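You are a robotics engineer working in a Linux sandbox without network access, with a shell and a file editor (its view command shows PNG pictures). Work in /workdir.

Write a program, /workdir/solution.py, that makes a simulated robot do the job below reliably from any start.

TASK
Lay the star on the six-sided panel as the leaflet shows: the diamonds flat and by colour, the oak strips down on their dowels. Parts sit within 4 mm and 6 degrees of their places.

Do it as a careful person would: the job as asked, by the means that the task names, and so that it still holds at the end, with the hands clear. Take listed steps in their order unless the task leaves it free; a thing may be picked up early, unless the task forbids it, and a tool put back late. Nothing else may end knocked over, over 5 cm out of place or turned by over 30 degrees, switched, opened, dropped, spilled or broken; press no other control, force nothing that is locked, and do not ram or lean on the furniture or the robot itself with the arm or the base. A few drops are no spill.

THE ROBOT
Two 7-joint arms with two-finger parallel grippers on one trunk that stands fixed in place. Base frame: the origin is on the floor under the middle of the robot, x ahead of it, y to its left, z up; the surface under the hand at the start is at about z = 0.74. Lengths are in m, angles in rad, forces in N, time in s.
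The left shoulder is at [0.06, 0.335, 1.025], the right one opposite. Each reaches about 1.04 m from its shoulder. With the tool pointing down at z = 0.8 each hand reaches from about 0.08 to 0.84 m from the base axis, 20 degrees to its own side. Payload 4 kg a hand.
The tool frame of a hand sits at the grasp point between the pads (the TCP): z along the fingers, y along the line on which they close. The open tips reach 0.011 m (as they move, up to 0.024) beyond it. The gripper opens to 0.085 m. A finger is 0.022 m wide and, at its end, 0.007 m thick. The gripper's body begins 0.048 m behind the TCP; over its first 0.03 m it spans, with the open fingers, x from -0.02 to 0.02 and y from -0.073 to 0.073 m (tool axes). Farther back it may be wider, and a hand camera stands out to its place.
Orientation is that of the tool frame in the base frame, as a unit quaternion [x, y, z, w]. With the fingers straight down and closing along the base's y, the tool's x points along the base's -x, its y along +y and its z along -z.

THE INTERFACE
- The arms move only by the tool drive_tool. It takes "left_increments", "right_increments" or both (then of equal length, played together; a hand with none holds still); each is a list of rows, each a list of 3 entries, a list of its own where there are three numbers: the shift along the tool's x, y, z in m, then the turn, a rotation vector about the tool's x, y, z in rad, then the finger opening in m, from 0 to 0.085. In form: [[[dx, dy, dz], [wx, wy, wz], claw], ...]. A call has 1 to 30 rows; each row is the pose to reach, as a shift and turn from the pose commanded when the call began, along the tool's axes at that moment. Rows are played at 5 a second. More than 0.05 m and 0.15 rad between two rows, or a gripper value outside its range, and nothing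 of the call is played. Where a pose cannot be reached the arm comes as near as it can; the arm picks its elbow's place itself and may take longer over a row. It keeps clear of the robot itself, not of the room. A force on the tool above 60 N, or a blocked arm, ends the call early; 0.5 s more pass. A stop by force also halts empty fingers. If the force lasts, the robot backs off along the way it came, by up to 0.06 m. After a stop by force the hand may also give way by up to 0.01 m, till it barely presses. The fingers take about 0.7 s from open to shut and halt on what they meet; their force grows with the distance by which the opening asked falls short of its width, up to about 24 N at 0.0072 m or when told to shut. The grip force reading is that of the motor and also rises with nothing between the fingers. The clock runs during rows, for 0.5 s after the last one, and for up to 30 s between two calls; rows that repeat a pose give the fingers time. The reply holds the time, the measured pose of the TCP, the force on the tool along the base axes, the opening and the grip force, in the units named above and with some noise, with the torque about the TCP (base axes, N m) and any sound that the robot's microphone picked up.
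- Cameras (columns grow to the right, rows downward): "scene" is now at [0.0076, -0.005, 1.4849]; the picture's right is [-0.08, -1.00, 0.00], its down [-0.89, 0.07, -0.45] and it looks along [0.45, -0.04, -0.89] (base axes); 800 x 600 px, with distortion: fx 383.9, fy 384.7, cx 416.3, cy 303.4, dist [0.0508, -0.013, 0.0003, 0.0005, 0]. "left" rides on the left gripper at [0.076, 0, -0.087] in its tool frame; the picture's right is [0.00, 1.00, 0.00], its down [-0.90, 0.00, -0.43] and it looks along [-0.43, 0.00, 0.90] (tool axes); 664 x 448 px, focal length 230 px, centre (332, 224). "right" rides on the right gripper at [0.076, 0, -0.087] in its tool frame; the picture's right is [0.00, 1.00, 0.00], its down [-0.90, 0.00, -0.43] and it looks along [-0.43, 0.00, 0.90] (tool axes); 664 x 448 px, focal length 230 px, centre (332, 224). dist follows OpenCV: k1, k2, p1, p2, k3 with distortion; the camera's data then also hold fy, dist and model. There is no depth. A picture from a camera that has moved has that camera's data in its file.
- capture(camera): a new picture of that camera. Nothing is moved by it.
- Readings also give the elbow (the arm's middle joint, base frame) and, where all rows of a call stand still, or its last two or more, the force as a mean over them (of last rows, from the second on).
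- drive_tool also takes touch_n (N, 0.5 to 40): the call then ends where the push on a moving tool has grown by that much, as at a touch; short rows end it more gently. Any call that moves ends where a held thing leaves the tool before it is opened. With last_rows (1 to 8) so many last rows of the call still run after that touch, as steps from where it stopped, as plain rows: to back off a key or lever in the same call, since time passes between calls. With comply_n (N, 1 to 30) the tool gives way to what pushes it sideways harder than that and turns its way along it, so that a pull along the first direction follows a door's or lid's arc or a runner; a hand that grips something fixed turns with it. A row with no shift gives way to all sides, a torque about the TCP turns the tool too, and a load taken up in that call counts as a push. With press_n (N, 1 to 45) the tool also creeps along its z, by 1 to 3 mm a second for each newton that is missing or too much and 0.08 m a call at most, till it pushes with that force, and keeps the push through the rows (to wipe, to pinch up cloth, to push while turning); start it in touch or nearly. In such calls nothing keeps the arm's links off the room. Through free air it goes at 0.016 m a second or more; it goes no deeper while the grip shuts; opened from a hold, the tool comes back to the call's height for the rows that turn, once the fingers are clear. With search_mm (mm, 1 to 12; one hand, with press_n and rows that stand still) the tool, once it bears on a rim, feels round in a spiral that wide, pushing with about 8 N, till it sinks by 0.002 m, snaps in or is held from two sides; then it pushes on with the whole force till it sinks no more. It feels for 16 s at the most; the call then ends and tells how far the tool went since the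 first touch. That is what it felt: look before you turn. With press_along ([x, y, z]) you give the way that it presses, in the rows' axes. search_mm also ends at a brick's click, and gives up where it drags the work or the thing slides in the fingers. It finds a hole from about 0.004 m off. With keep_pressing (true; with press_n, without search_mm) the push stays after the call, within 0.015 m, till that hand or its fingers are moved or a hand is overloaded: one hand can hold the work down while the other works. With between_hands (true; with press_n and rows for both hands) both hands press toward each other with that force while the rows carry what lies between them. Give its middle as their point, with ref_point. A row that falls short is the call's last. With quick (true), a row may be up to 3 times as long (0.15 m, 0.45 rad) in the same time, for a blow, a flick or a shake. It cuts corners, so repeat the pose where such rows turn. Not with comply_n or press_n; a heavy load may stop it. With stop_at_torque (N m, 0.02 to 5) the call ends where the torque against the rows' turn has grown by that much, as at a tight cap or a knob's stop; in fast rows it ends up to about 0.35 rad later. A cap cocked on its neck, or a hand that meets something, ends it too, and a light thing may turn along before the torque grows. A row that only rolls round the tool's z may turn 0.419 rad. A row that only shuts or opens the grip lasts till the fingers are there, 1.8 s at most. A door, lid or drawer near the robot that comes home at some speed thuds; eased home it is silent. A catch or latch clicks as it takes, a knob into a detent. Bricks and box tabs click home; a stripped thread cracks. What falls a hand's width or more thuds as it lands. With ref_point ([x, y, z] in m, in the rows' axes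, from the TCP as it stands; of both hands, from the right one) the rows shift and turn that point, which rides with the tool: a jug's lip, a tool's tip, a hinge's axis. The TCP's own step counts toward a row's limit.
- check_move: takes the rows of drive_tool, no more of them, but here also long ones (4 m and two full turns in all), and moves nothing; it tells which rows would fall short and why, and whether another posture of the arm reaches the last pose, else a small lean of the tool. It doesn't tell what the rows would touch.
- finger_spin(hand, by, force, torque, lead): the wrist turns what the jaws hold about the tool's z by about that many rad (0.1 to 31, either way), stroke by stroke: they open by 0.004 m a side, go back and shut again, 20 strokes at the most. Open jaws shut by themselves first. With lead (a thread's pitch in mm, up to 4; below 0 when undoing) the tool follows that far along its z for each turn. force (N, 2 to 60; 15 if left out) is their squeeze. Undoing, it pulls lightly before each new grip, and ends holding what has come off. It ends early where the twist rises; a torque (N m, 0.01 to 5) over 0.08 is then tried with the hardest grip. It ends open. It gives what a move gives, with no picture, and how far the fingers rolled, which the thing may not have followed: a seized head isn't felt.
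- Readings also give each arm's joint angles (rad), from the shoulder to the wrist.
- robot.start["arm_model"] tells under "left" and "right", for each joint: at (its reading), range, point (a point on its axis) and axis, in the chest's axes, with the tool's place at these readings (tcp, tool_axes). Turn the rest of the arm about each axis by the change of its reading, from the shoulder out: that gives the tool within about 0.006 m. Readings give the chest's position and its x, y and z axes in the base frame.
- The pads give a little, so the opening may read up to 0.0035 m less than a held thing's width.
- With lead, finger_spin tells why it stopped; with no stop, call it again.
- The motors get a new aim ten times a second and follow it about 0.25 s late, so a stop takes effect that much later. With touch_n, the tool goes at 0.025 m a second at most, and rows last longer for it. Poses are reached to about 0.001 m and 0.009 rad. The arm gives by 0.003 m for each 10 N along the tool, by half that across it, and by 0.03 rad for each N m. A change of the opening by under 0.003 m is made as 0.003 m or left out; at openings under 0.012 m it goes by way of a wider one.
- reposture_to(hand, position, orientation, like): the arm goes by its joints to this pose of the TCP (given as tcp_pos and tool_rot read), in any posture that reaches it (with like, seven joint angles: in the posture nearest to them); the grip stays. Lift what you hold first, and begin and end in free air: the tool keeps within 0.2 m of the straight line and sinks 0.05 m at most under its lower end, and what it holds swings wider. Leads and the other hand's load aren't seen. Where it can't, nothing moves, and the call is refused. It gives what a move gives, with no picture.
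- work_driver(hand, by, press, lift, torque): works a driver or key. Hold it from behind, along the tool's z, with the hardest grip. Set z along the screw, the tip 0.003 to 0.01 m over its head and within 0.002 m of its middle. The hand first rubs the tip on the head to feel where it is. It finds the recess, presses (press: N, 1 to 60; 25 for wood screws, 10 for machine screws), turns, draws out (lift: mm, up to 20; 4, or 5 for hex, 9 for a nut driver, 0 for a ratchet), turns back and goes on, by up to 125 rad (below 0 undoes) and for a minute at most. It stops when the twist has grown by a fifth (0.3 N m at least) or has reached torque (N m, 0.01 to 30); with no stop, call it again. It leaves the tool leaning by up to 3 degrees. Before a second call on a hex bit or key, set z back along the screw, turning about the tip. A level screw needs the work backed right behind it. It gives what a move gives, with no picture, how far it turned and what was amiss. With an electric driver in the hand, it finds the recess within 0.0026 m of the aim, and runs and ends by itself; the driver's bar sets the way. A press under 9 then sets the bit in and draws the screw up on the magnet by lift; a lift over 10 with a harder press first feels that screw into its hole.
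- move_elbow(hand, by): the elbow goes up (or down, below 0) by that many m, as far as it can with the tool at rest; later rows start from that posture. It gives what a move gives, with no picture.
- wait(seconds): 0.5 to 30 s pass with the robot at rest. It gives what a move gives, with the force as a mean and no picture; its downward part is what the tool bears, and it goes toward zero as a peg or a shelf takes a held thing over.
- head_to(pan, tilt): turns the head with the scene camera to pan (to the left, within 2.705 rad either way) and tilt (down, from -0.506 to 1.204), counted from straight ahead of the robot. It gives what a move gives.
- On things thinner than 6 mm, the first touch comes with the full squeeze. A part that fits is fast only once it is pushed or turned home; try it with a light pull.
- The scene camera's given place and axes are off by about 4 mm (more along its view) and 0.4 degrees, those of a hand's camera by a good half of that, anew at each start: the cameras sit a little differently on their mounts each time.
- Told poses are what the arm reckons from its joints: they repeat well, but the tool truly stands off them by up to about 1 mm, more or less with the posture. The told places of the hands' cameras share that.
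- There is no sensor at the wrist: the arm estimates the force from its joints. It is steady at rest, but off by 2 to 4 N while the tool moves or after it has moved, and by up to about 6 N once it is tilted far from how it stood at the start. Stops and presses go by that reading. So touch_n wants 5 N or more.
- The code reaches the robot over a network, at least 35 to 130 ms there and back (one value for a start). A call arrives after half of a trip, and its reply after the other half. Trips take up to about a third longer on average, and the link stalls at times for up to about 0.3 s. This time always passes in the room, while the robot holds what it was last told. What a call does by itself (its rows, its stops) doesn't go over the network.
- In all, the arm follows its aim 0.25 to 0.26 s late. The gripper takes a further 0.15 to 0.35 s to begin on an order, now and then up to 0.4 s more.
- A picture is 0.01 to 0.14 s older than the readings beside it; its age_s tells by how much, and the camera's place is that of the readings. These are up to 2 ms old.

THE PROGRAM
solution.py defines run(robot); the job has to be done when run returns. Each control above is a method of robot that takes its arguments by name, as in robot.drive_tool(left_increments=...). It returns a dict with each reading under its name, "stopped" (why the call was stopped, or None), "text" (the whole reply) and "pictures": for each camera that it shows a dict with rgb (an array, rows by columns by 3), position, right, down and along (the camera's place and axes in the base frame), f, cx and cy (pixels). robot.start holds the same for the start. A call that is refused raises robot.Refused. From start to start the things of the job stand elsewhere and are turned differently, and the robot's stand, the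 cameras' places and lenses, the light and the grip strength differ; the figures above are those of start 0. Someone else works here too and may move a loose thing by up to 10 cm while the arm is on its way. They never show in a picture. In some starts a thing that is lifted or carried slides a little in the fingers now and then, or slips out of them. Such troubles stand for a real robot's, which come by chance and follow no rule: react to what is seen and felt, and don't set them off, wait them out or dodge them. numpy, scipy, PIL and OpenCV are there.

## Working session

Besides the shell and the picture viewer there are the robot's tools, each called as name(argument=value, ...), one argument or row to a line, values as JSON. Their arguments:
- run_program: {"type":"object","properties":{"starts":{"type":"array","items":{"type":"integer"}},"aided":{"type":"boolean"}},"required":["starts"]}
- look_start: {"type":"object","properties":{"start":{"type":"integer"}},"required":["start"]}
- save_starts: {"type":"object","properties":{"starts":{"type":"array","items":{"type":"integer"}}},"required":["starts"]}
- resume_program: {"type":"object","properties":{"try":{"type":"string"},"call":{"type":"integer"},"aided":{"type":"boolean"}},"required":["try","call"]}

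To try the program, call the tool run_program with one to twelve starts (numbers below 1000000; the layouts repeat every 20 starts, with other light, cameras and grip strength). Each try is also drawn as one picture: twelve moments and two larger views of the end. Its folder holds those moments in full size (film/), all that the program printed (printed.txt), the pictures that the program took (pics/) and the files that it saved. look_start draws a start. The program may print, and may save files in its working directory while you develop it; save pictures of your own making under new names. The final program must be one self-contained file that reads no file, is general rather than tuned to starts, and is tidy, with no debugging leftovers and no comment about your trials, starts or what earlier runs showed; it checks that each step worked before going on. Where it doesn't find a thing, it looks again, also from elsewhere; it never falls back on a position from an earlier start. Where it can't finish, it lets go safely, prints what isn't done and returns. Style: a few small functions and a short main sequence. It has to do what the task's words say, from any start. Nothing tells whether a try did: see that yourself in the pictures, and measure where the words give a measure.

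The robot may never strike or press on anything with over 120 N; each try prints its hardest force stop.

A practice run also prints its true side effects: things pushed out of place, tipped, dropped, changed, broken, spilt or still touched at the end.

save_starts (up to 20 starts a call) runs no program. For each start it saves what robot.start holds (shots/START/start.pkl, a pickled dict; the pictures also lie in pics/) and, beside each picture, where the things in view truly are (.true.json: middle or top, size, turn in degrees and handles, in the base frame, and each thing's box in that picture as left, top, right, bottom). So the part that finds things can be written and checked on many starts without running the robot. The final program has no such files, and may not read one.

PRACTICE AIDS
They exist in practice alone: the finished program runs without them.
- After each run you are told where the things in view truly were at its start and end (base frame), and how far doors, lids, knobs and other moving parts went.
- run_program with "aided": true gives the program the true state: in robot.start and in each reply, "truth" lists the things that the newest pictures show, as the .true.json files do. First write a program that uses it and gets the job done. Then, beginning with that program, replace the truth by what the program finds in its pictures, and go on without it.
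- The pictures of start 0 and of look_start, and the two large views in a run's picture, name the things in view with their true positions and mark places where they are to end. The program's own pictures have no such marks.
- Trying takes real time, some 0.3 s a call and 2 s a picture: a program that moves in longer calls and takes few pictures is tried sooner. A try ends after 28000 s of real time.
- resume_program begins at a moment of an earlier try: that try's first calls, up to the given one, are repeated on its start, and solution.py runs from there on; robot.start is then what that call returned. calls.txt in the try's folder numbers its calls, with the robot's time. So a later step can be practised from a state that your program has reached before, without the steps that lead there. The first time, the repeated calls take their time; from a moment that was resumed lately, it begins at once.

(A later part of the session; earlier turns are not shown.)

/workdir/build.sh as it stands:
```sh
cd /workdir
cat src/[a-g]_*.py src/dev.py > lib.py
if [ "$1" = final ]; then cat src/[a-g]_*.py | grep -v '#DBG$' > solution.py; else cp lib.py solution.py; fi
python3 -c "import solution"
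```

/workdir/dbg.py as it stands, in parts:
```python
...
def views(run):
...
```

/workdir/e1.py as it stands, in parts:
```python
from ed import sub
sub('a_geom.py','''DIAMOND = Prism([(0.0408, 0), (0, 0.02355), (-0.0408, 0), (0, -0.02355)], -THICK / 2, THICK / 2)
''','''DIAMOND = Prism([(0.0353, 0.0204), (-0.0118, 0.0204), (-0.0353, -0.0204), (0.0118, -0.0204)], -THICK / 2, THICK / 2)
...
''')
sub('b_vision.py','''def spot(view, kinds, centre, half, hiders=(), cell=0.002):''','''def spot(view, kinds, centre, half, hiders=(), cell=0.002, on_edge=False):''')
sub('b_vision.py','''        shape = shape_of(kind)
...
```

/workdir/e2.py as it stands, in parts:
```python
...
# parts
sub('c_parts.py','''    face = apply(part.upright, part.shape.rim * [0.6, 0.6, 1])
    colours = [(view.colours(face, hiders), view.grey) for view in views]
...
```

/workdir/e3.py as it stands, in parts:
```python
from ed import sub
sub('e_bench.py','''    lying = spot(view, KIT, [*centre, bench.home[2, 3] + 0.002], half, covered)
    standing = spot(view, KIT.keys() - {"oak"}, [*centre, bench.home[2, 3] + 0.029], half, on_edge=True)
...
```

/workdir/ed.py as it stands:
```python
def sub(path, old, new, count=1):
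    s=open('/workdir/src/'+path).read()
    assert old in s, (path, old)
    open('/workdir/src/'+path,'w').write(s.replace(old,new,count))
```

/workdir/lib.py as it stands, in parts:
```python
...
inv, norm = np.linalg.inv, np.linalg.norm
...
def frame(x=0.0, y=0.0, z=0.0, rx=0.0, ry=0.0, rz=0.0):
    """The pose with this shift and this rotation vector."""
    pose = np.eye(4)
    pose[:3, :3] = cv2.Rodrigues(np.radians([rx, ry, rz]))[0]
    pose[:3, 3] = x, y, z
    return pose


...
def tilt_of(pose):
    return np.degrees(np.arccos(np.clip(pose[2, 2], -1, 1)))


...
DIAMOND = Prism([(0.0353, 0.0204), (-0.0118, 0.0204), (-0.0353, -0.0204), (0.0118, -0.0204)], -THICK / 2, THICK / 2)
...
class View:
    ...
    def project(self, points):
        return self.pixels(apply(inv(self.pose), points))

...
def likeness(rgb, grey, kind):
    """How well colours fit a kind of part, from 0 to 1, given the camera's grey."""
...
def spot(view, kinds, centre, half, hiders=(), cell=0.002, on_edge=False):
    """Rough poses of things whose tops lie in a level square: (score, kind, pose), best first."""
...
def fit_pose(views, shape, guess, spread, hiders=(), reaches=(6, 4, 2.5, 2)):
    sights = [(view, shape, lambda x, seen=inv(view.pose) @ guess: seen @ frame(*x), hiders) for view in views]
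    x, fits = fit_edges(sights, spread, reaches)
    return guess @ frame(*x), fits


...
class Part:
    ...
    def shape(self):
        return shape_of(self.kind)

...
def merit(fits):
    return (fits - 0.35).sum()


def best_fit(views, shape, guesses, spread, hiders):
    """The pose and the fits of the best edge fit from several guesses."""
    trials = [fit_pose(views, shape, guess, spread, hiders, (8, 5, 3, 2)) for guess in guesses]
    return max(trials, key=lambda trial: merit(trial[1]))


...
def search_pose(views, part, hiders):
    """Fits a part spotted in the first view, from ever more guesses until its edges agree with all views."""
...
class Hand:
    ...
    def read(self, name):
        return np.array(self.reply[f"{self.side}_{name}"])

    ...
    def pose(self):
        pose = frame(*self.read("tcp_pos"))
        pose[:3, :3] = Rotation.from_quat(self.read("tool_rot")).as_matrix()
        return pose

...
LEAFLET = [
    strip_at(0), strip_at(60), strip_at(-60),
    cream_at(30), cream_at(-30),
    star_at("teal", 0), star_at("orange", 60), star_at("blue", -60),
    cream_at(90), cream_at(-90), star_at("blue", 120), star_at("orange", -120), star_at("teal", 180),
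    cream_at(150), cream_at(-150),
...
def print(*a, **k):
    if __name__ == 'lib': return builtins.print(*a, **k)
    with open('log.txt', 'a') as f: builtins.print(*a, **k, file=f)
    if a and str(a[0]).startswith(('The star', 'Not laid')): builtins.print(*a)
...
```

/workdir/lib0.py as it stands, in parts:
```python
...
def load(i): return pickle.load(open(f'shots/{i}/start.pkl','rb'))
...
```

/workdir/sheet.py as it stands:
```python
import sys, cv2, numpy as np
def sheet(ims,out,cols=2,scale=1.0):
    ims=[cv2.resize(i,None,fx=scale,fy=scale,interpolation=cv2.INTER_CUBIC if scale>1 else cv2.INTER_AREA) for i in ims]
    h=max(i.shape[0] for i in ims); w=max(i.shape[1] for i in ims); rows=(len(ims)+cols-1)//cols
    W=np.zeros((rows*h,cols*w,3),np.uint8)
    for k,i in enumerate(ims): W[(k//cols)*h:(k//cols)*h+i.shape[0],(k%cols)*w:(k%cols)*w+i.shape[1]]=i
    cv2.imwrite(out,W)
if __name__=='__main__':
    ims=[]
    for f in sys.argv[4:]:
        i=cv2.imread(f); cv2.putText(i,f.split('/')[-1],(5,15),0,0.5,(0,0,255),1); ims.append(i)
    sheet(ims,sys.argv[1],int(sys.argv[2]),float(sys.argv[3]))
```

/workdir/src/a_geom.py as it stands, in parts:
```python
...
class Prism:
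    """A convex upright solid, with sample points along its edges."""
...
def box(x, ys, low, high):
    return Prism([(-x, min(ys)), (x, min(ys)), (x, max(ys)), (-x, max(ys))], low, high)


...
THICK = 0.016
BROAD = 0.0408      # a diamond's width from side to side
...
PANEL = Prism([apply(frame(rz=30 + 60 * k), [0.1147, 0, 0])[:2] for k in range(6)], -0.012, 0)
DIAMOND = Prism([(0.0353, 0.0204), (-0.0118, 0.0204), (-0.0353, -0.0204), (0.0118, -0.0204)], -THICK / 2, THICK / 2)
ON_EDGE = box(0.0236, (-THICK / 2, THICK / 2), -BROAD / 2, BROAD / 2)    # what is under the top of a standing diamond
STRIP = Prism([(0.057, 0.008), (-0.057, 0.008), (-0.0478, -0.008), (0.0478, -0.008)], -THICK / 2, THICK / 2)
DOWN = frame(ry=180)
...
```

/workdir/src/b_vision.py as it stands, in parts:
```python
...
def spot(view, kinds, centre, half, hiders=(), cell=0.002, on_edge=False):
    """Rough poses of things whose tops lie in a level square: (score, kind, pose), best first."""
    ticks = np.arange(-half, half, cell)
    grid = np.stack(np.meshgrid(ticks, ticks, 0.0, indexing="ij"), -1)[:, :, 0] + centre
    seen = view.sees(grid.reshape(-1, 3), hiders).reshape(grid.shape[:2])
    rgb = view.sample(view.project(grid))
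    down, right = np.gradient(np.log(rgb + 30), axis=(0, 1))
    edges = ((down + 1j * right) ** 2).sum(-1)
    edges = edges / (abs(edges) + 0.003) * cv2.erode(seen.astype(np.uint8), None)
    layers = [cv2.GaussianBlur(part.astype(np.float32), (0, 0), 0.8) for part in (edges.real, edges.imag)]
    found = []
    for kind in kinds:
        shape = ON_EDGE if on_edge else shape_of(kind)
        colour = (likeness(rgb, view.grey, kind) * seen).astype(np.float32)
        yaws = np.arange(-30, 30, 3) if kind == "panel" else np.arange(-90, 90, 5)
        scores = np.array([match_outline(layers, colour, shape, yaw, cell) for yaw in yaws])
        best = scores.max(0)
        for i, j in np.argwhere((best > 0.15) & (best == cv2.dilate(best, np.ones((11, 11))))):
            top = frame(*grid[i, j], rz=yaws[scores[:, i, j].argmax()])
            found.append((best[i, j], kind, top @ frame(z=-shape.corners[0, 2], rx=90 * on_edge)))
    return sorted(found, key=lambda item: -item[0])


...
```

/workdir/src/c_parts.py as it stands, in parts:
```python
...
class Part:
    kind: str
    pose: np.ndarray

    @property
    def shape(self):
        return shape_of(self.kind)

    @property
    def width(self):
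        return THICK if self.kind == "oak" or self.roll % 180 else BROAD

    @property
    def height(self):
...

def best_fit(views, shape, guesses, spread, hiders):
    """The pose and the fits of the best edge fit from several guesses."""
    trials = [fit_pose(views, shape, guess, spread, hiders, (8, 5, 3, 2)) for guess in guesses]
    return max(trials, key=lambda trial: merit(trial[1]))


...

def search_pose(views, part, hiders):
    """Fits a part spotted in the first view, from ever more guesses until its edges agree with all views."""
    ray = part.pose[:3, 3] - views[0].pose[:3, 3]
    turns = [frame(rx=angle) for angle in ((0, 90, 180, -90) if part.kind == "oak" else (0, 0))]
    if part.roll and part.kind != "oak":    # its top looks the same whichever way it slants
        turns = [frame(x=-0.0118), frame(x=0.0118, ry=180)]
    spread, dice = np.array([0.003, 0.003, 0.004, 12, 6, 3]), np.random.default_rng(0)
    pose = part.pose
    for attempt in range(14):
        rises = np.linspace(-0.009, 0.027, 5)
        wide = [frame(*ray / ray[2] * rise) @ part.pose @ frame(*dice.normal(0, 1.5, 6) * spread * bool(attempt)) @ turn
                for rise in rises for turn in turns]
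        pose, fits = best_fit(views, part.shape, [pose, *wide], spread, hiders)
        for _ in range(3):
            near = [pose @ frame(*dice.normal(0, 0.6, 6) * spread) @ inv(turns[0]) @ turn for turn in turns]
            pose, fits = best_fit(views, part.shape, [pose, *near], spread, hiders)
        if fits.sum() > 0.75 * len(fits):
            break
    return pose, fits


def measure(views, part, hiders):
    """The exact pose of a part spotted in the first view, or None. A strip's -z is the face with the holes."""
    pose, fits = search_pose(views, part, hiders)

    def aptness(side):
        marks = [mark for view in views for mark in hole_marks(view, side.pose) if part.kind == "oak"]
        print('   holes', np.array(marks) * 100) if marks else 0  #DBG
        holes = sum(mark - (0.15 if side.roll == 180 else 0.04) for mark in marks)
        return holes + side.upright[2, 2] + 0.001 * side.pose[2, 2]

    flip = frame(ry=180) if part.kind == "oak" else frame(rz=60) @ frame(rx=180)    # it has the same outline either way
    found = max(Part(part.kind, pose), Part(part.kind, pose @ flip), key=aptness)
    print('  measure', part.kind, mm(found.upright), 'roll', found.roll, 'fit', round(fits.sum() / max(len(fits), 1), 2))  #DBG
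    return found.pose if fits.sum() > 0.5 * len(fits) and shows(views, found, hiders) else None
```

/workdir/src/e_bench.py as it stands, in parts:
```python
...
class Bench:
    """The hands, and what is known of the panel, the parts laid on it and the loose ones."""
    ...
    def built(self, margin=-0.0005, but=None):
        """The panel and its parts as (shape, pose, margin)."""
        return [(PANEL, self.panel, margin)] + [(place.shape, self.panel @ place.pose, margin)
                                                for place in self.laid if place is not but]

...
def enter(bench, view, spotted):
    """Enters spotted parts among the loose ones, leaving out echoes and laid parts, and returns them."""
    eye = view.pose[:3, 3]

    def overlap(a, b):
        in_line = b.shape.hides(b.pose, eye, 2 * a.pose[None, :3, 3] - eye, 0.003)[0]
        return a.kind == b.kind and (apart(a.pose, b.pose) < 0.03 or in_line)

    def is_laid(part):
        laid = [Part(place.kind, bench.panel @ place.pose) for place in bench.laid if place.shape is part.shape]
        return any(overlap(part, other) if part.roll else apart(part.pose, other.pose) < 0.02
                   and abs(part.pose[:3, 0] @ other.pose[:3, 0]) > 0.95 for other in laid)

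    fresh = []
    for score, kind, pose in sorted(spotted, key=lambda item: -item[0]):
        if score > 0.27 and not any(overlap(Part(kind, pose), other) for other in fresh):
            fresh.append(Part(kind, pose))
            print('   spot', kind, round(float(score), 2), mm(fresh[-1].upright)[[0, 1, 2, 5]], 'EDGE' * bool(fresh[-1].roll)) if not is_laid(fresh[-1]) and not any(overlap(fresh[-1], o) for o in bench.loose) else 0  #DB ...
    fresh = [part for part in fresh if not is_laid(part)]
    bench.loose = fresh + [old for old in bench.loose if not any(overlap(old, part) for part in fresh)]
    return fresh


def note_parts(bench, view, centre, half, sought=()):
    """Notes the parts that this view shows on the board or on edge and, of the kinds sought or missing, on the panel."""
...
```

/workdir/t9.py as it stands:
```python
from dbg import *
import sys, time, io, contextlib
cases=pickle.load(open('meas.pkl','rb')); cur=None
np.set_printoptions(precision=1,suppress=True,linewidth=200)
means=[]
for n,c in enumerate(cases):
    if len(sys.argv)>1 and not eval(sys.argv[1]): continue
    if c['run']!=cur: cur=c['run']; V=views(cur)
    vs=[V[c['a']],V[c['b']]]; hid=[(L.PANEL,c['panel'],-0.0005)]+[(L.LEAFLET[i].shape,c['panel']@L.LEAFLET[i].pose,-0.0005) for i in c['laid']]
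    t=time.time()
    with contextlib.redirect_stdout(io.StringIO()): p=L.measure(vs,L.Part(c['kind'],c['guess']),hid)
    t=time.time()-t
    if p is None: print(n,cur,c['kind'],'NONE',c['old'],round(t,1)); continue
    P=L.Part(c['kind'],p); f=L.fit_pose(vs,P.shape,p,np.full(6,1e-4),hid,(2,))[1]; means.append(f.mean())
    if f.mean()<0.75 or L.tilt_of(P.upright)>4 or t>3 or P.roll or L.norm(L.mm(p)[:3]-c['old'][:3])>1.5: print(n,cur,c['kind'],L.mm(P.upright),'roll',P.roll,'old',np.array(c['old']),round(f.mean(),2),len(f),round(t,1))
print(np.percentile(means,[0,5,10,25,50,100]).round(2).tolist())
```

View /workdir/pics/s.png

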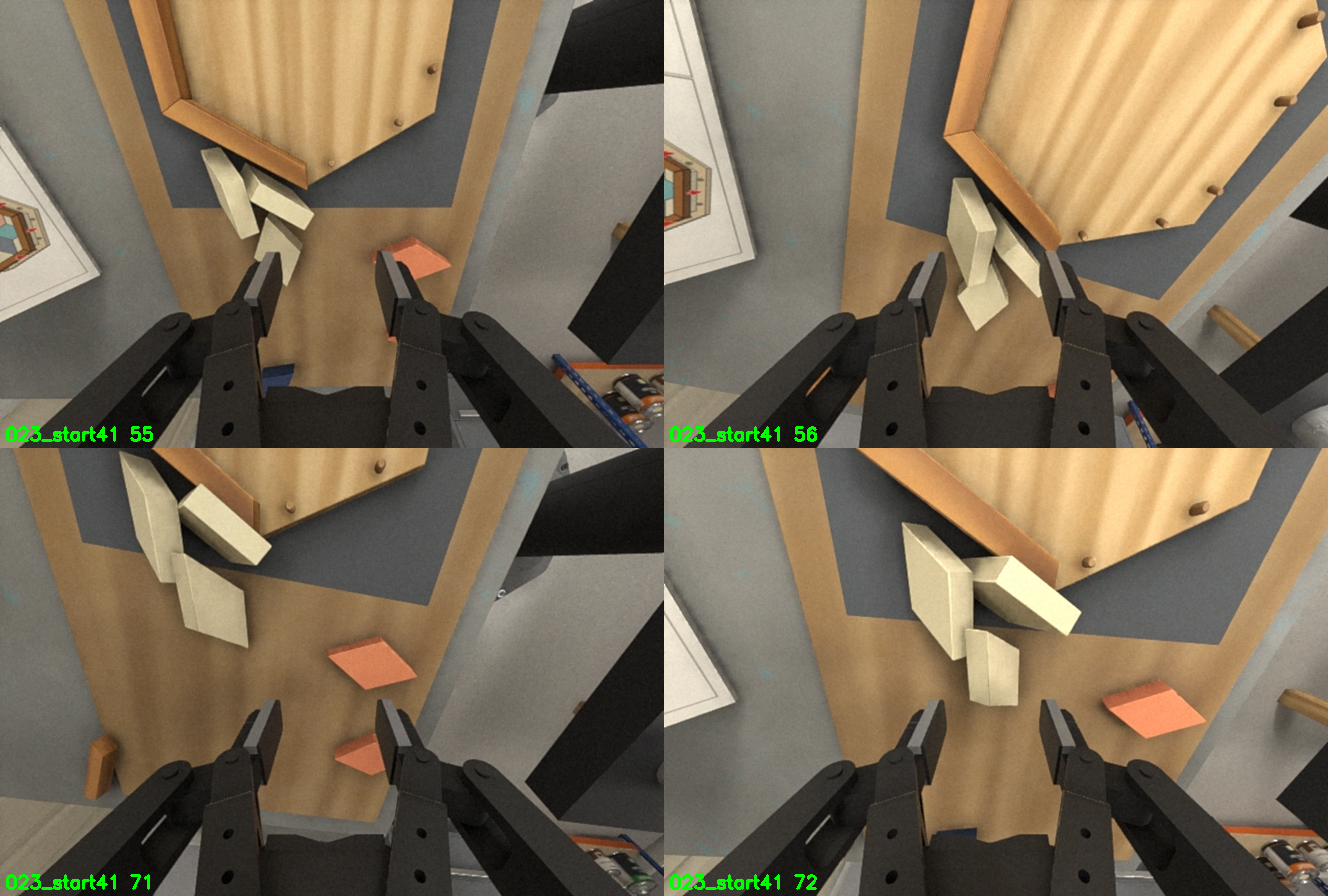

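```bash
cd /workdir; cat > mk16.py <<'E'
from dbg import *
import re,glob
F=lambda v:L.frame(v[0]/1e3,v[1]/1e3,v[2]/1e3,*v[3:])
cases=[]
def add(run,V,st,a,b,kind,c):
    h=st['home'][2,3]; vs=[]
    for v in (V[a],V[b]): del_=v.__dict__.pop('rgb',None); vs.append(v)
    flat=[s for dz in (0.002,0.014,0.023) for s in L.spot(V[a],[kind],[*c[:2],h+dz],0.1) if L.norm(s[2][:2,3]-c[:2])<0.04 and s[0]>0.25]
    edge=[s for s in L.spot(V[a],[kind],[*c[:2],h+0.029],0.1,on_edge=True) if L.norm(s[2][:2,3]-c[:2])<0.05 and s[0]>0.4]
    for S in flat,edge:
        if S: cases.append(dict(run=run,views=vs,a=a,kind=kind,guess=max(S,key=lambda s:s[0]),c=c,panel=st['panel'],laid=st['laid']))
for d in sorted(glob.glob('runs/02[13]_*')):
    run=d[5:]; V=None; seen=[]; k=-1
    for l in open(d+'/log.txt'):
        if l.startswith('ROUND'): k+=1
        if l.startswith('  view'): seen.append(int(l.split()[1]))
        if l.startswith('  measure') and 'oak' not in l:
            v=[float(x) for x in re.findall(r'-?\d+\.?\d*',l.split('[')[1].split(']')[0])]
            if float(l.split()[-1])>0.7 and L.tilt_of(F(v))>18:
                V=V or views(run); B=pickle.load(open(d+'/bench.pkl','rb'))
                add(run,V,B[k],*seen[-2:],l.split()[1],F(v)[:3,3])
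for run,kind,c,ids in [('023_start33','teal',(551.2,-265.8,768.8),[(134,135),(141,142)]),('023_start33','cream',(475.9,-275,769),[(130,129)]),('023_start39','teal',(467.4,-126,768.4),[(211,212),(201,202)]),('023_start41','teal',(590.2,-73.1,768.9),[(237,238),(241,242),(245,246)]),('023_start41','cream',(615.6,191,770.8),[(55,56),(63,64)])]:
    V=views(run); B=pickle.load(open(f'runs/{run}/bench.pkl','rb'))
    for a,b in ids: add(run,V,[s for s in B if s['view']<=a][-1],a,b,kind,np.array(c)/1e3)
pickle.dump(cases,open('tilted.pkl','wb')); print(len(cases))
E
python3 mk16.py; ls -la tilted.pkl
cat > t16.py <<'E'
from dbg import *
import time,io,contextlib
cases=pickle.load(open('tilted.pkl','rb')); ok=0; T=0
for n,c in enumerate(cases):
    hid=[(L.PANEL,c['panel'],-0.0005)]+[(L.LEAFLET[i].shape,c['panel']@L.LEAFLET[i].pose,-0.0005) for i in c['laid']]
    t=time.time(); part=L.Part(c['kind'],c['guess'][2]); pose,fits=L.search_pose(c['views'],part,hid); t=time.time()-t; T+=t
    err=L.norm(pose[:3,3]-c['c'])*1e3; ok+=err<3
    if err>=3: print(n,c['run'],c['a'],c['kind'],'edge' if part.roll else 'flat',round(c['guess'][0],2),'err',round(err,1),'fit',round(fits.mean(),2),round(t,1))
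print(ok,len(cases),round(T))
E
python3 t16.py
```

```text
47
-rw-r--r-- 1 agent agent 232949975 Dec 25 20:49 tilted.pkl
5 023_start31 142 cream edge 0.56 err 31.4 fit 0.57 3.0
7 023_start31 146 cream edge 0.55 err 32.6 fit 0.54 3.0
10 023_start31 154 cream edge 0.5 err 32.8 fit 0.55 3.1
14 023_start33 210 teal flat 0.39 err 6.2 fit 0.27 3.6
19 023_start39 127 teal flat 0.5 err 14.1 fit 0.45 3.5
22 023_start41 131 cream edge 0.45 err 18.6 fit 0.44 3.2
27 023_start33 134 teal flat 0.4 err 29.9 fit 0.29 3.6
29 023_start33 141 teal flat 0.29 err 4.5 fit 0.31 3.5
31 023_start33 130 cream flat 0.29 err 8.9 fit 0.27 3.3
33 023_start39 211 teal flat 0.37 err 20.8 fit 0.45 3.5
35 023_start39 201 teal flat 0.35 err 19.6 fit 0.44 3.6
43 023_start41 55 cream flat 0.3 err 7.4 fit 0.45 2.7
45 023_start41 63 cream flat 0.32 err 4.9 fit 0.45 2.7
34 47 73
```

```bash
cd /workdir; cat > t17.py <<'E'
from dbg import *
import time,sys
from lib import *
def by_colour(views, part, count=3000, keep=60):
    dice = np.random.default_rng(0)
    maps = [cv2.GaussianBlur(likeness(view.image, view.grey, part.kind).astype(np.float32), (0, 0), 1.5) for view in views]
    turns, middles = Rotation.random(count, random_state=0), np.tile(part.pose[:3, 3], (count, 1))
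    for size in 1, .5, .35, .25, .15, .1:
        turns = turns * Rotation.from_rotvec(dice.normal(0, 0.6 * size, (count, 3)))
        middles = middles + dice.normal(0, 0.01 * size, (count, 3))
        points = part.shape.points[::4] @ turns.inv().as_matrix() + middles[:, None]
        score = sum(cv2.remap(m, view.project(points).astype(np.float32), None, cv2.INTER_LINEAR).mean(1) for view, m in zip(views, maps))
        best = np.argsort(-score)[:keep]; 
        pick = np.repeat(best, count // keep); turns, middles = turns[pick], middles[pick]
    return [frame(*m, *t) for m, t in zip(middles[::count // keep], turns[::count // keep].as_rotvec(degrees=True))]
def search_colour(views, part, hiders):
    spread, dice = np.array([0.003, 0.003, 0.004, 12, 6, 3]), np.random.default_rng(0)
    g=by_colour(views, part)
    pose, fits = best_fit(views, part.shape, g, spread, hiders)
    for _ in range(3):
        pose, fits = best_fit(views, part.shape, [pose]+[pose @ frame(*dice.normal(0, 0.6, 6) * spread) for k in range(2)], spread, hiders)
    return pose,fits
def search_grow(views, part, hiders):
    ray = part.pose[:3, 3] - views[0].pose[:3, 3]
    turns = [frame(rx=angle) for angle in ((0, 90, 180, -90) if part.kind == "oak" else (0, 0))]
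    if part.roll and part.kind != "oak":    # its top looks the same whichever way it slants
        turns = [frame(x=-0.0118), frame(x=0.0118, ry=180)]
    spread, dice = np.array([0.003, 0.003, 0.004, 12, 6, 3]), np.random.default_rng(0)
    pose = part.pose
    for attempt in range(40):
        rises = np.linspace(-0.009, 0.027, 5)
        s=np.array([.003,.003,.003,15,15,15])*np.sqrt(attempt)*.6
        wide = [frame(*ray / ray[2] * rise) @ part.pose @ frame(*dice.normal(0, 1, 6) * s) @ turn
                for rise in rises for turn in turns]
        pose, fits = best_fit(views, part.shape, [pose, *wide], spread, hiders)
        for _ in range(3):
            near = [pose @ frame(*dice.normal(0, 0.6, 6) * spread) @ inv(turns[0]) @ turn for turn in turns]
            pose, fits = best_fit(views, part.shape, [pose, *near], spread, hiders)
        if fits.sum() > (0.75-0.005*attempt) * len(fits):
            break
    return pose, fits
f=eval(sys.argv[1])
cases=pickle.load(open('tilted.pkl','rb')); ok=0; T=0; out=[]
for n,c in enumerate(cases):
    hid=[(L.PANEL,c['panel'],-0.0005)]+[(L.LEAFLET[i].shape,c['panel']@L.LEAFLET[i].pose,-0.0005) for i in c['laid']]
    t=time.time(); part=L.Part(c['kind'],c['guess'][2]); pose,fits=f(c['views'],part,hid); t=time.time()-t; T+=t
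    err=L.norm(pose[:3,3]-c['c'])*1e3; ok+=err<3
    if err>=3: out.append(' '.join(map(str,(n,c['run'],c['a'],c['kind'],'edge' if part.roll else 'flat',round(c['guess'][0],2),'err',round(err,1),'fit',round(fits.mean(),2),round(t,1)))))
import builtins
builtins.print(sys.argv[1],ok,len(cases),round(T),*out,sep='\n')
E
python3 t17.py search_colour & python3 t17.py search_grow; wait
```

```text
search_colour
10
47
47
0 021_start20 50 teal flat 0.65 err 10.9 fit 0.22 1.0
1 021_start28 74 cream flat 0.36 err 9.9 fit 0.37 0.8
2 021_start28 94 orange flat 0.64 err 10.5 fit 0.22 1.1
3 023_start31 118 orange flat 0.66 err 7.2 fit 0.25 1.0
4 023_start31 142 cream flat 0.41 err 22.9 fit 0.5 1.0
5 023_start31 142 cream edge 0.56 err 15.1 fit 0.48 0.9
6 023_start31 146 cream flat 0.4 err 18.7 fit 0.42 0.8
7 023_start31 146 cream edge 0.55 err 19.9 fit 0.42 0.9
8 023_start31 150 cream flat 0.65 err 40.0 fit 0.36 0.9
9 023_start31 154 cream flat 0.4 err 15.1 fit 0.37 0.9
10 023_start31 154 cream edge 0.5 err 15.1 fit 0.37 0.9
11 023_start31 168 cream flat 0.7 err 5.9 fit 0.28 1.0
12 023_start31 172 cream flat 0.65 err 11.1 fit 0.28 0.9
13 023_start33 109 orange flat 0.39 err 56.2 fit 0.35 1.0
16 023_start35 147 orange flat 0.6 err 13.0 fit 0.3 1.0
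17 023_start35 162 teal flat 0.51 err 35.6 fit 0.33 1.0
18 023_start38 71 orange flat 0.62 err 10.0 fit 0.23 0.9
19 023_start39 127 teal flat 0.5 err 22.4 fit 0.35 1.1
20 023_start41 127 cream flat 0.53 err 50.7 fit 0.3 1.0
21 023_start41 131 cream flat 0.52 err 25.0 fit 0.32 1.0
22 023_start41 131 cream edge 0.45 err 22.3 fit 0.41 1.0
23 023_start46 86 cream flat 0.53 err 8.5 fit 0.25 1.0
24 023_start49 134 cream flat 0.47 err 6.3 fit 0.38 1.0
25 023_start49 164 cream flat 0.48 err 17.5 fit 0.23 1.2
26 023_start49 168 cream flat 0.75 err 6.2 fit 0.3 1.1
31 023_start33 130 cream flat 0.29 err 9.0 fit 0.49 1.1
32 023_start33 130 cream edge 0.59 err 9.0 fit 0.48 1.1
37 023_start41 237 teal flat 0.27 err 13.0 fit 0.37 1.1
38 023_start41 237 teal edge 0.67 err 15.3 fit 0.34 1.1
39 023_start41 241 teal flat 0.31 err 33.8 fit 0.43 1.2
40 023_start41 241 teal edge 0.66 err 16.0 fit 0.39 1.1
41 023_start41 245 teal flat 0.32 err 24.3 fit 0.4 1.1
42 023_start41 245 teal edge 0.65 err 13.0 fit 0.38 1.0
43 023_start41 55 cream flat 0.3 err 53.5 fit 0.36 0.7
44 023_start41 55 cream edge 0.63 err 16.8 fit 0.35 0.8
45 023_start41 63 cream flat 0.32 err 47.9 fit 0.35 0.8
46 023_start41 63 cream edge 0.61 err 29.7 fit 0.3 0.8
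search_grow
35
47
140
5 023_start31 142 cream edge 0.56 err 31.4 fit 0.58 8.0
7 023_start31 146 cream edge 0.55 err 32.8 fit 0.54 9.1
10 023_start31 154 cream edge 0.5 err 34.9 fit 0.55 9.0
14 023_start33 210 teal flat 0.39 err 7.4 fit 0.32 10.8
20 023_start41 127 cream flat 0.53 err 6.1 fit 0.52 10.1
22 023_start41 131 cream edge 0.45 err 18.6 fit 0.44 9.2
27 023_start33 134 teal flat 0.4 err 10.0 fit 0.3 10.4
29 023_start33 141 teal flat 0.29 err 47.5 fit 0.4 10.1
33 023_start39 211 teal flat 0.37 err 12.6 fit 0.47 9.6
35 023_start39 201 teal flat 0.35 err 17.9 fit 0.49 9.4
43 023_start41 55 cream flat 0.3 err 20.3 fit 0.52 6.9
45 023_start41 63 cream flat 0.32 err 5.3 fit 0.48 7.3
```

```bash
cd /workdir; cat > e4.py <<'E'
from ed import sub
sub('a_geom.py','''ON_EDGE = box(0.0236, (-THICK / 2, THICK / 2), -BROAD / 2, BROAD / 2)    # what is under the top of a standing diamond
''','''ON_EDGE = Prism([(0.0353, 0.008), (-0.0118, 0.008), (-0.0118, -0.008), (0.0353, -0.008)], 0, BROAD / 2)    # its top then
''')
sub('b_vision.py','''        yaws = np.arange(-30, 30, 3) if kind == "panel" else np.arange(-90, 90, 5)
''','''        yaws = np.arange(-18, 18) * {PANEL: 60, ON_EDGE: 360}.get(shape, 180) / 36
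''')
sub('c_parts.py','''    pose: np.ndarray

''','''    pose: np.ndarray
    echoes: tuple = ()      # other poses in which the same thing was spotted

''')
sub('c_parts.py','''    ray = part.pose[:3, 3] - views[0].pose[:3, 3]
    turns =''','''    starts = [part.pose, *part.echoes]
    turns =''')
sub('c_parts.py','''    if part.roll and part.kind != "oak":    # its top looks the same whichever way it slants
        turns = [frame(x=-0.0118), frame(x=0.0118, ry=180)]
''','')
sub('c_parts.py','''    for attempt in range(14):
        rises = np.linspace(-0.009, 0.027, 5)
        wide = [frame(*ray / ray[2] * rise) @ part.pose @ frame(*dice.normal(0, 1.5, 6) * spread * bool(attempt)) @ turn
                for rise in rises for turn in turns]
''','''    for attempt in range(12 + 4 * len(starts)):
        start, scatter = starts[attempt % len(starts)], 1.5 * (attempt >= len(starts))
        ray = start[:3, 3] - views[0].pose[:3, 3]
        wide = [frame(*ray / ray[2] * rise) @ start @ frame(*dice.normal(0, scatter, 6) * spread) @ turn
                for rise in np.linspace(-0.009, 0.027, 5) for turn in turns]
''')
sub('c_parts.py',' @ inv(turns[0]) @ turn for',' @ turn for')
sub('e_bench.py','''        if score > 0.27 and not any(overlap(Part(kind, pose), other) for other in fresh):
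            fresh.append(Part(kind, pose))
''','''        same = next((other for other in fresh if overlap(Part(kind, pose), other)), None)
        if same and score > 0.22:
            same.echoes += (pose,)
        elif score > 0.27:
            fresh.append(Part(kind, pose))
''')
E
python3 e4.py; sh build.sh
cat > t16.py <<'E'
from dbg import *
import time,io,contextlib,sys
cases=pickle.load(open('tilted.pkl','rb')); ok=0; T=0; seen=set()
class R: start={}
for n,c in enumerate(cases):
    key=(c['run'],c['a'],c['kind'])
    if key in seen: continue
    seen.add(key)
    if len(seen)%2!=int(sys.argv[1]): continue
    bench=L.Bench(R()); bench.home=bench.panel=c['panel']; bench.laid=[L.LEAFLET[i] for i in c['laid']]
    bench.loose=[L.Part(k,L.frame(5,5)) for k in (L.KIT-L.Counter(p.kind for p in bench.laid)-L.Counter([c['kind']])).elements()]
    with contextlib.redirect_stdout(io.StringIO()): fresh=L.note_parts(bench,c['views'][0],c['c'][:2],0.17)
    near=[p for p in fresh if p.kind==c['kind'] and L.norm(p.pose[:2,3]-c['c'][:2])<0.06]
    if not near: print('   none',key); continue
    part=min(near,key=lambda p:L.norm(p.pose[:2,3]-c['c'][:2]))
    t=time.time(); pose,fits=L.search_pose(c['views'],part,bench.built()); t=time.time()-t; T+=t
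    err=L.norm(pose[:3,3]-c['c'])*1e3; ok+=err<3
    print(n,*key,'edge' if part.roll else 'flat',len(part.echoes),'err',round(err,1),'fit',round(fits.mean(),2),round(t,1),'BAD'*int(err>3))
print(ok,round(T))
E
python3 t16.py 0 > o0.txt & python3 t16.py 1 >o1.txt; wait; cat o0.txt o1.txt
```

```text
1 021_start28 74 cream flat 0 err 0.0 fit 0.91 0.5 
3 023_start31 118 orange flat 0 err 0.0 fit 0.79 0.2 
6 023_start31 146 cream edge 3 err 32.7 fit 0.54 6.0 BAD
9 023_start31 154 cream edge 3 err 31.1 fit 0.55 5.9 BAD
12 023_start31 172 cream flat 0 err 0.1 fit 0.86 0.2 
14 023_start33 210 teal edge 2 err 0.1 fit 0.78 0.5 
17 023_start35 162 teal flat 2 err 0.0 fit 0.82 0.3 
19 023_start39 127 teal flat 0 err 14.0 fit 0.45 3.9 BAD
21 023_start41 131 cream flat 2 err 0.1 fit 0.8 0.2 
24 023_start49 134 cream flat 3 err 0.1 fit 0.82 1.0 
26 023_start49 168 cream flat 0 err 0.0 fit 0.86 0.8 
29 023_start33 141 teal edge 3 err 0.2 fit 0.79 0.2 
33 023_start39 211 teal edge 2 err 0.1 fit 0.76 0.3 
37 023_start41 237 teal edge 2 err 0.9 fit 0.74 6.2 
41 023_start41 245 teal edge 2 err 0.1 fit 0.79 0.5 
45 023_start41 63 cream edge 5 err 0.5 fit 0.77 0.2 
13 27
0 021_start20 50 teal flat 0 err 0.0 fit 0.89 0.2 
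2 021_start28 94 orange flat 0 err 0.0 fit 0.85 0.2 
4 023_start31 142 cream edge 3 err 31.5 fit 0.57 6.1 BAD
8 023_start31 150 cream flat 0 err 0.1 fit 0.88 0.9 
11 023_start31 168 cream flat 0 err 0.0 fit 0.86 1.3 
13 023_start33 109 orange flat 3 err 0.8 fit 0.77 4.4 
16 023_start35 147 orange flat 3 err 0.1 fit 0.79 0.3 
18 023_start38 71 orange flat 0 err 0.2 fit 0.86 0.2 
20 023_start41 127 cream flat 0 err 0.1 fit 0.78 0.5 
23 023_start46 86 cream flat 2 err 0.1 fit 0.85 0.2 
25 023_start49 164 cream flat 0 err 0.0 fit 0.87 0.8 
27 023_start33 134 teal edge 2 err 0.1 fit 0.79 0.6 
31 023_start33 130 cream edge 3 err 1.1 fit 0.73 7.3 
35 023_start39 201 teal edge 3 err 0.1 fit 0.77 0.3 
39 023_start41 241 teal edge 2 err 0.2 fit 0.83 0.5 
43 023_start41 55 cream edge 3 err 0.1 fit 0.74 5.7 
15 30
```

```bash
cd /workdir; cat > t18.py <<'E'
from dbg import *
import time,sys,builtins
from lib import *
print=builtins.print
cases=pickle.load(open('tilted.pkl','rb'))
ids=[4,6,9,11,13,19,20,24,25,26,5,7,22]
def trial(spread,scat,reaches,N=12):
    res=[];t=time.time()
    for n in ids:
        c=cases[n]; views=c['views']; dice=np.random.default_rng(1)
        hid=[(L.PANEL,c['panel'],-0.0005)]+[(L.LEAFLET[i].shape,c['panel']@L.LEAFLET[i].pose,-0.0005) for i in c['laid']]
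        start=c['guess'][2]; ray=start[:3,3]-views[0].pose[:3,3]; ok=0
        for a in range(N):
            wide=[frame(*ray/ray[2]*rise)@start@frame(*dice.normal(0,1,6)*scat) for rise in np.linspace(-0.009,0.027,5) for _ in range(2)]
            bf=lambda gs:max((fit_pose(views,DIAMOND,g,spread,hid,reaches) for g in gs),key=lambda t:merit(t[1]))
            pose,fits=bf(wide)
            for _ in range(3): pose,fits=bf([pose]+[pose@frame(*dice.normal(0,0.6,6)*spread) for _ in range(2)])
            ok+=norm(pose[:3,3]-c['c'])<0.003
        res.append(int(ok))
    print(spread,scat,reaches,res,sum(res),round(time.time()-t),flush=True)
A=np.array
P=[(A([.003,.003,.004,12,6,3]),A([.0045,.0045,.006,18,9,4.5]),(8,5,3,2)),
(A([.003,.003,.004,12,12,4]),A([.0045,.0045,.006,18,18,6]),(8,5,3,2)),
(A([.003,.003,.004,12,12,6]),A([.003,.003,.003,25,25,6]),(8,5,3,2)),
(A([.005,.005,.005,20,20,8]),A([.003,.003,.003,25,25,6]),(14,10,7,5,3,2)),
(A([.005,.005,.005,20,20,8]),A([.003,.003,.003,25,25,6]),(8,8,5,5,3,2)),
(A([.003,.003,.004,12,12,6]),A([.003,.003,.003,25,25,10]),(12,8,5,3,2))]
for p in P[int(sys.argv[1])::2]: trial(*p)
E
python3 t18.py 0 & python3 t18.py 1; wait
```

```text
[ 0.  0.  0. 12. 12.  4.] [ 0.    0.    0.01 18.   18.    6.  ] (8, 5, 3, 2) [0, 1, 2, 11, 8, 1, 0, 7, 5, 8, 0, 2, 0] 45 33
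[ 0.  0.  0. 12.  6.  3.] [ 0.    0.    0.01 18.    9.    4.5 ] (8, 5, 3, 2) [0, 0, 1, 10, 2, 0, 2, 3, 2, 3, 0, 1, 0] 24 34
[ 0.  0.  0. 12. 12.  6.] [ 0.  0.  0. 25. 25.  6.] (8, 5, 3, 2) [4, 5, 6, 10, 8, 1, 2, 8, 7, 8, 0, 1, 0] 60 35
[ 0.01  0.01  0.01 20.   20.    8.  ] [ 0.  0.  0. 25. 25.  6.] (14, 10, 7, 5, 3, 2) [6, 10, 8, 12, 11, 7, 6, 12, 11, 11, 0, 1, 0] 95 57
[ 0.01  0.01  0.01 20.   20.    8.  ] [ 0.  0.  0. 25. 25.  6.] (8, 8, 5, 5, 3, 2) [7, 9, 10, 12, 10, 6, 6, 9, 10, 8, 0, 1, 0] 88 59
[ 0.  0.  0. 12. 12.  6.] [ 0.  0.  0. 25. 25. 10.] (12, 8, 5, 3, 2) [4, 4, 5, 11, 8, 1, 6, 9, 8, 6, 2, 1, 0] 65 50
```

```bash
cd /workdir; cat > e5.py <<'E'
from ed import sub
sub('c_parts.py','''def best_fit(views, shape, guesses, spread, hiders):''','''def best_fit(views, shape, guesses, spread, hiders, reaches=(8, 5, 3, 2)):''')
sub('c_parts.py','''fit_pose(views, shape, guess, spread, hiders, (8, 5, 3, 2))''','''fit_pose(views, shape, guess, spread, hiders, reaches)''')
s=open('src/c_parts.py').read()
a=s.index('def search_pose'); b=s.index('def measure')
new='''def search_pose(views, part, hiders):
    """Fits a part spotted in the first view, from ever more guesses until its edges agree with all views."""
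    starts, dice = [part.pose, *part.echoes], np.random.default_rng(0)
    turns = [frame(rx=angle) for angle in ((0, 90, 180, -90) if part.kind == "oak" else (0, 0))]
    spread = np.array([0.003, 0.003, 0.003, 18, 10 if part.kind == "oak" else 18, 5])
    pose = part.pose
    for attempt in range(12):
        start, scatter = starts[attempt % len(starts)], 1.3 * (attempt > 0)
        ray = start[:3, 3] - views[0].pose[:3, 3]
        wide = [frame(*ray / ray[2] * rise) @ start @ frame(*dice.normal(0, scatter, 6) * spread) @ turn
                for rise in np.linspace(-0.009, 0.027, 5) for turn in turns]
        found = best_fit(views, part.shape, wide, 1.3 * spread, hiders, (14, 10, 7, 5, 3, 2))[0]
        for _ in range(3):
            near = [found @ frame(*dice.normal(0, 0.5, 6) * spread) @ turn for turn in turns]
            found = best_fit(views, part.shape, [found, *near], spread, hiders)[0]
        pose, fits = best_fit(views, part.shape, [pose, found], spread, hiders, (3, 2))
        if fits.sum() > 0.75 * len(fits):
            break
    return pose, fits


'''
open('src/c_parts.py','w').write(s[:a]+new+s[b:])
E
python3 e5.py; sh build.sh; python3 t16.py 0 > o0.txt & python3 t16.py 1 >o1.txt; wait; cat o0.txt o1.txt; python3 - <<'E'
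import pickle
c=pickle.load(open('/workdir/meas.pkl','rb')); print(len(c), set(x['run'] for x in c))
E
```

```text
1 021_start28 74 cream flat 0 err 0.0 fit 0.91 0.6 
3 023_start31 118 orange flat 0 err 0.0 fit 0.79 0.3 
6 023_start31 146 cream edge 3 err 0.3 fit 0.81 3.5 
9 023_start31 154 cream edge 3 err 20.0 fit 0.53 3.6 BAD
12 023_start31 172 cream flat 0 err 0.0 fit 0.86 0.3 
14 023_start33 210 teal edge 2 err 0.1 fit 0.78 0.7 
17 023_start35 162 teal flat 2 err 0.0 fit 0.81 0.4 
19 023_start39 127 teal flat 0 err 0.0 fit 0.87 0.6 
21 023_start41 131 cream flat 2 err 0.2 fit 0.81 0.6 
24 023_start49 134 cream flat 3 err 0.1 fit 0.81 1.0 
26 023_start49 168 cream flat 0 err 0.0 fit 0.86 0.4 
29 023_start33 141 teal edge 3 err 0.2 fit 0.79 0.4 
33 023_start39 211 teal edge 2 err 0.1 fit 0.76 0.3 
37 023_start41 237 teal edge 2 err 0.9 fit 0.74 4.2 
41 023_start41 245 teal edge 2 err 0.0 fit 0.79 0.7 
45 023_start41 63 cream edge 5 err 0.6 fit 0.77 0.3 
15 18
0 021_start20 50 teal flat 0 err 0.0 fit 0.89 0.3 
2 021_start28 94 orange flat 0 err 0.0 fit 0.85 0.3 
4 023_start31 142 cream edge 3 err 31.9 fit 0.55 3.7 BAD
8 023_start31 150 cream flat 0 err 0.0 fit 0.88 0.3 
11 023_start31 168 cream flat 0 err 0.0 fit 0.86 0.3 
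13 023_start33 109 orange flat 3 err 0.5 fit 0.77 0.7 
16 023_start35 147 orange flat 3 err 0.0 fit 0.79 0.3 
18 023_start38 71 orange flat 0 err 0.1 fit 0.86 0.3 
20 023_start41 127 cream flat 0 err 0.1 fit 0.78 0.7 
23 023_start46 86 cream flat 2 err 0.0 fit 0.84 0.3 
25 023_start49 164 cream flat 0 err 0.0 fit 0.87 0.4 
27 023_start33 134 teal edge 2 err 0.1 fit 0.79 0.7 
31 023_start33 130 cream edge 3 err 1.1 fit 0.73 4.0 
35 023_start39 201 teal edge 3 err 0.0 fit 0.77 0.4 
39 023_start41 241 teal edge 2 err 0.3 fit 0.82 0.8 
43 023_start41 55 cream edge 3 err 0.2 fit 0.75 3.1 
15 16
180 {'020_start6', '020_start7', '020_start3', '020_start5', '020_start12', '020_start14', '020_start1', '020_start17'}
```

```bash
cd /workdir; python3 - <<'E'
from ed import sub
sub('c_parts.py','for attempt in range(12):','for attempt in range(6 + 5 * len(starts)):')
import pickle, lib as L
c=pickle.load(open('meas.pkl','rb'))
for x in c:
    if x['kind']!='oak': x['guess']=x['guess']@L.frame(rz=-30)
pickle.dump(c,open('meas.pkl','wb'))
E
sh build.sh; python3 t16.py 1 | grep -E 'BAD|^[0-9]+ [0-9]+$'; python3 t9.py 'n%2==0' > o0.txt & python3 t9.py 'n%2==1' > o1.txt; wait; cat o0.txt o1.txt
```

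```text
4 023_start31 142 cream edge 3 err 31.5 fit 0.57 8.3 BAD
15 30
16 020_start1 oak [514.6 274.1 757.2   3.3  -3.9 -89.7] roll 0 old [514.6 274.1 757.2   3.3  -3.8 -89.7] 0.79 203 0.7
18 020_start1 oak [ 759.7 -185.6  755.2  -12.5    1.6 -178.2] roll 0 old [ 759.7 -185.7  755.2  -12.4    1.5 -178.2] 0.94 188 0.8
26 020_start12 teal [551.8  32.7 776.2  25.4  -2.7 -11.1] roll 0 old [551.8  32.8 776.2  24.   -9.2  18.4] 0.83 205 0.3
30 020_start12 cream [387.7 461.7 754.4 -18.8  -6.9 -41.3] roll 0 old [387.7 461.7 754.4 -19.5  -1.6 -11.5] 0.87 228 0.7
34 020_start12 blue [484.3 221.2 756.4  -2.2   0.2  29.3] roll 0 old [484.4 221.2 756.3  -2.2   0.7  59.4] 0.74 205 4.0
38 020_start12 cream [ 575.5 -417.5  754.9   10.5   -4.    34.6] roll 0 old [ 575.5 -417.6  754.8    9.4   -6.9   64.5] 0.84 205 0.4
44 020_start12 oak [ 723.5 -148.   746.7    1.6   -2.8  -97.8] roll 90 old [ 723.5 -148.   746.7    1.4   -2.7  -97.8] 0.86 200 0.8
48 020_start14 oak [ 757.3 -333.1  754.7  -20.4   17.5  -97.2] roll 0 old [ 761.4 -333.4  733.2   23.2    4.   -90.8] 0.91 232 0.6
54 020_start14 cream [ 596.5 -411.   755.8   14.4   11.7  -82.3] roll 0 old [ 596.5 -411.1  755.9   16.1    7.3  -52.5] 0.91 205 0.3
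56 020_start14 teal [ 476.9 -415.6  755.    11.6   -4.9   42.4] roll 0 old [ 476.9 -415.6  755.    10.4   -8.2   72.3] 0.92 205 0.4
68 020_start14 oak [ 755.2 -119.8  755.5   14.2    5.7  130.5] roll 0 old [ 730.4 -119.9  776.1   30.3   -4.   -50.5] 0.84 208 0.8
70 020_start14 oak [ 758.3 -333.2  753.3  -20.7   17.3  -97. ] roll 0 old [ 764.  -333.4  738.5   16.6   -1.8  -95.9] 0.9 232 1.5
82 020_start17 orange [532.7 -18.6 777.2  27.4   5.4  21.2] roll 0 old [532.7 -18.6 777.1  28.6  -2.   50.6] 0.91 205 0.3
96 020_start17 oak [722.5  68.1 748.   -1.3  -1.6  92.7] roll -90 old [722.5  68.1 748.1  -1.1  -1.6  92.7] 0.87 163 0.8
110 020_start3 blue [554.  511.1 754.1 -20.1   0.2  -7.6] roll 0 old [554.  511.1 754.  -19.4   5.5  22.1] 0.82 205 0.4
122 020_start5 oak [ 662.2 -285.7  753.8  -10.1    0.8 -161.5] roll 0 old [ 662.2 -285.7  753.8  -10.2    0.9 -161.5] 0.88 203 0.5
136 020_start5 oak [669.6 291.7 747.5  -1.6  -1.7  97.4] roll -90 old [669.6 291.7 747.5  -1.6  -1.7  97.4] 0.91 158 0.8
172 020_start7 orange [ 411.1   55.4  754.9   20.8  -11.7 -103.6] roll 0 old [411.1  55.4 754.8  15.5 -15.7 -74.1] 0.84 151 0.3
[0.74, 0.78, 0.79, 0.84, 0.88, 0.96]
15 020_start1 oak [ 761.1  454.8  755.2  -13.3    8.3 -112.3] roll 0 old [ 760.1  452.4  755.9  -13.5    8.1 -112.4] 0.8 232 0.7
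33 020_start12 blue [550.6 463.4 753.9 -14.8   3.   19.1] roll 0 old [550.6 463.4 753.9 -13.9   7.   49. ] 0.81 205 0.4
41 020_start12 oak [ 709.3 -145.4  752.8  -17.4   14.1  -99.2] roll 0 old [ 708.  -148.3  743.9    5.9  -15.1  -93.3] 0.89 232 1.6
43 020_start12 oak [ 723.4 -147.9  747.     1.8   -2.8  -97.8] roll 90 old [ 723.4 -147.9  747.     1.8   -2.9  -97.8] 0.87 200 0.8
49 020_start14 oak [765.5 260.2 754.5   1.9   7.   -1. ] roll 0 old [765.5 260.2 754.5   2.    7.   -1. ] 0.89 203 0.5
71 020_start14 oak [ 755.4 -119.6  755.9   13.9    4.6  130.4] roll 0 old [ 755.4 -119.6  755.9   13.8    4.7  130.4] 0.9 188 0.8
73 020_start14 oak [ 758.4 -333.1  754.3  -20.4   17.8  -96.1] roll 0 old [ 758.4 -333.1  754.3  -20.3   17.8  -96.1] 0.88 232 0.8
91 020_start17 cream [ 539.1 -516.   755.4   10.5   10.4  -87.8] roll 0 old [ 539.1 -516.   755.3   12.     7.   -57.9] 0.8 182 0.4
95 020_start17 oak [722.5  67.9 748.3  -1.3  -1.9  92.7] roll -90 old [722.5  67.9 748.3  -1.3  -1.9  92.7] 0.92 163 0.7
101 020_start3 cream [360.8 496.3 754.2  -5.4 -19.5  29.4] roll 0 old [360.9 496.2 754.1 -10.9 -18.6  59.1] 0.96 120 0.3
107 020_start3 cream [366.4 -86.  757.1  20.1 -18.9 -92.2] roll 0 old [366.4 -86.  757.2  13.6 -22.3 -62.7] 0.89 174 0.4
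117 020_start3 oak [ 718.6 -274.1  755.5    2.4    7.4   40.8] roll 0 old [ 718.5 -273.8  755.9    3.2    7.9   40.7] 0.84 163 0.7
139 020_start5 oak [669.6 291.9 747.5  -1.   -1.3  97.4] roll -90 old [669.6 291.9 747.6  -1.   -1.2  97.4] 0.89 163 0.8
143 020_start6 oak [ 617.4 -433.2  756.4    2.2   -1.5  -89.8] roll 0 old [ 617.4 -433.2  756.4    2.3   -1.4  -89.8] 0.73 203 5.8
165 020_start7 teal [ 536.6 -511.5  755.1   13.2   -4.8   34.2] roll 0 old [ 536.6 -511.5  755.1   11.9   -8.2   64. ] 0.89 205 0.3
177 020_start7 oak [717.5 276.2 756.    3.8  -3.4 -90.1] roll 0 old [717.5 276.2 756.    3.9  -3.5 -90.1] 0.7 203 7.9
[0.7, 0.79, 0.8, 0.84, 0.88, 0.96]
```

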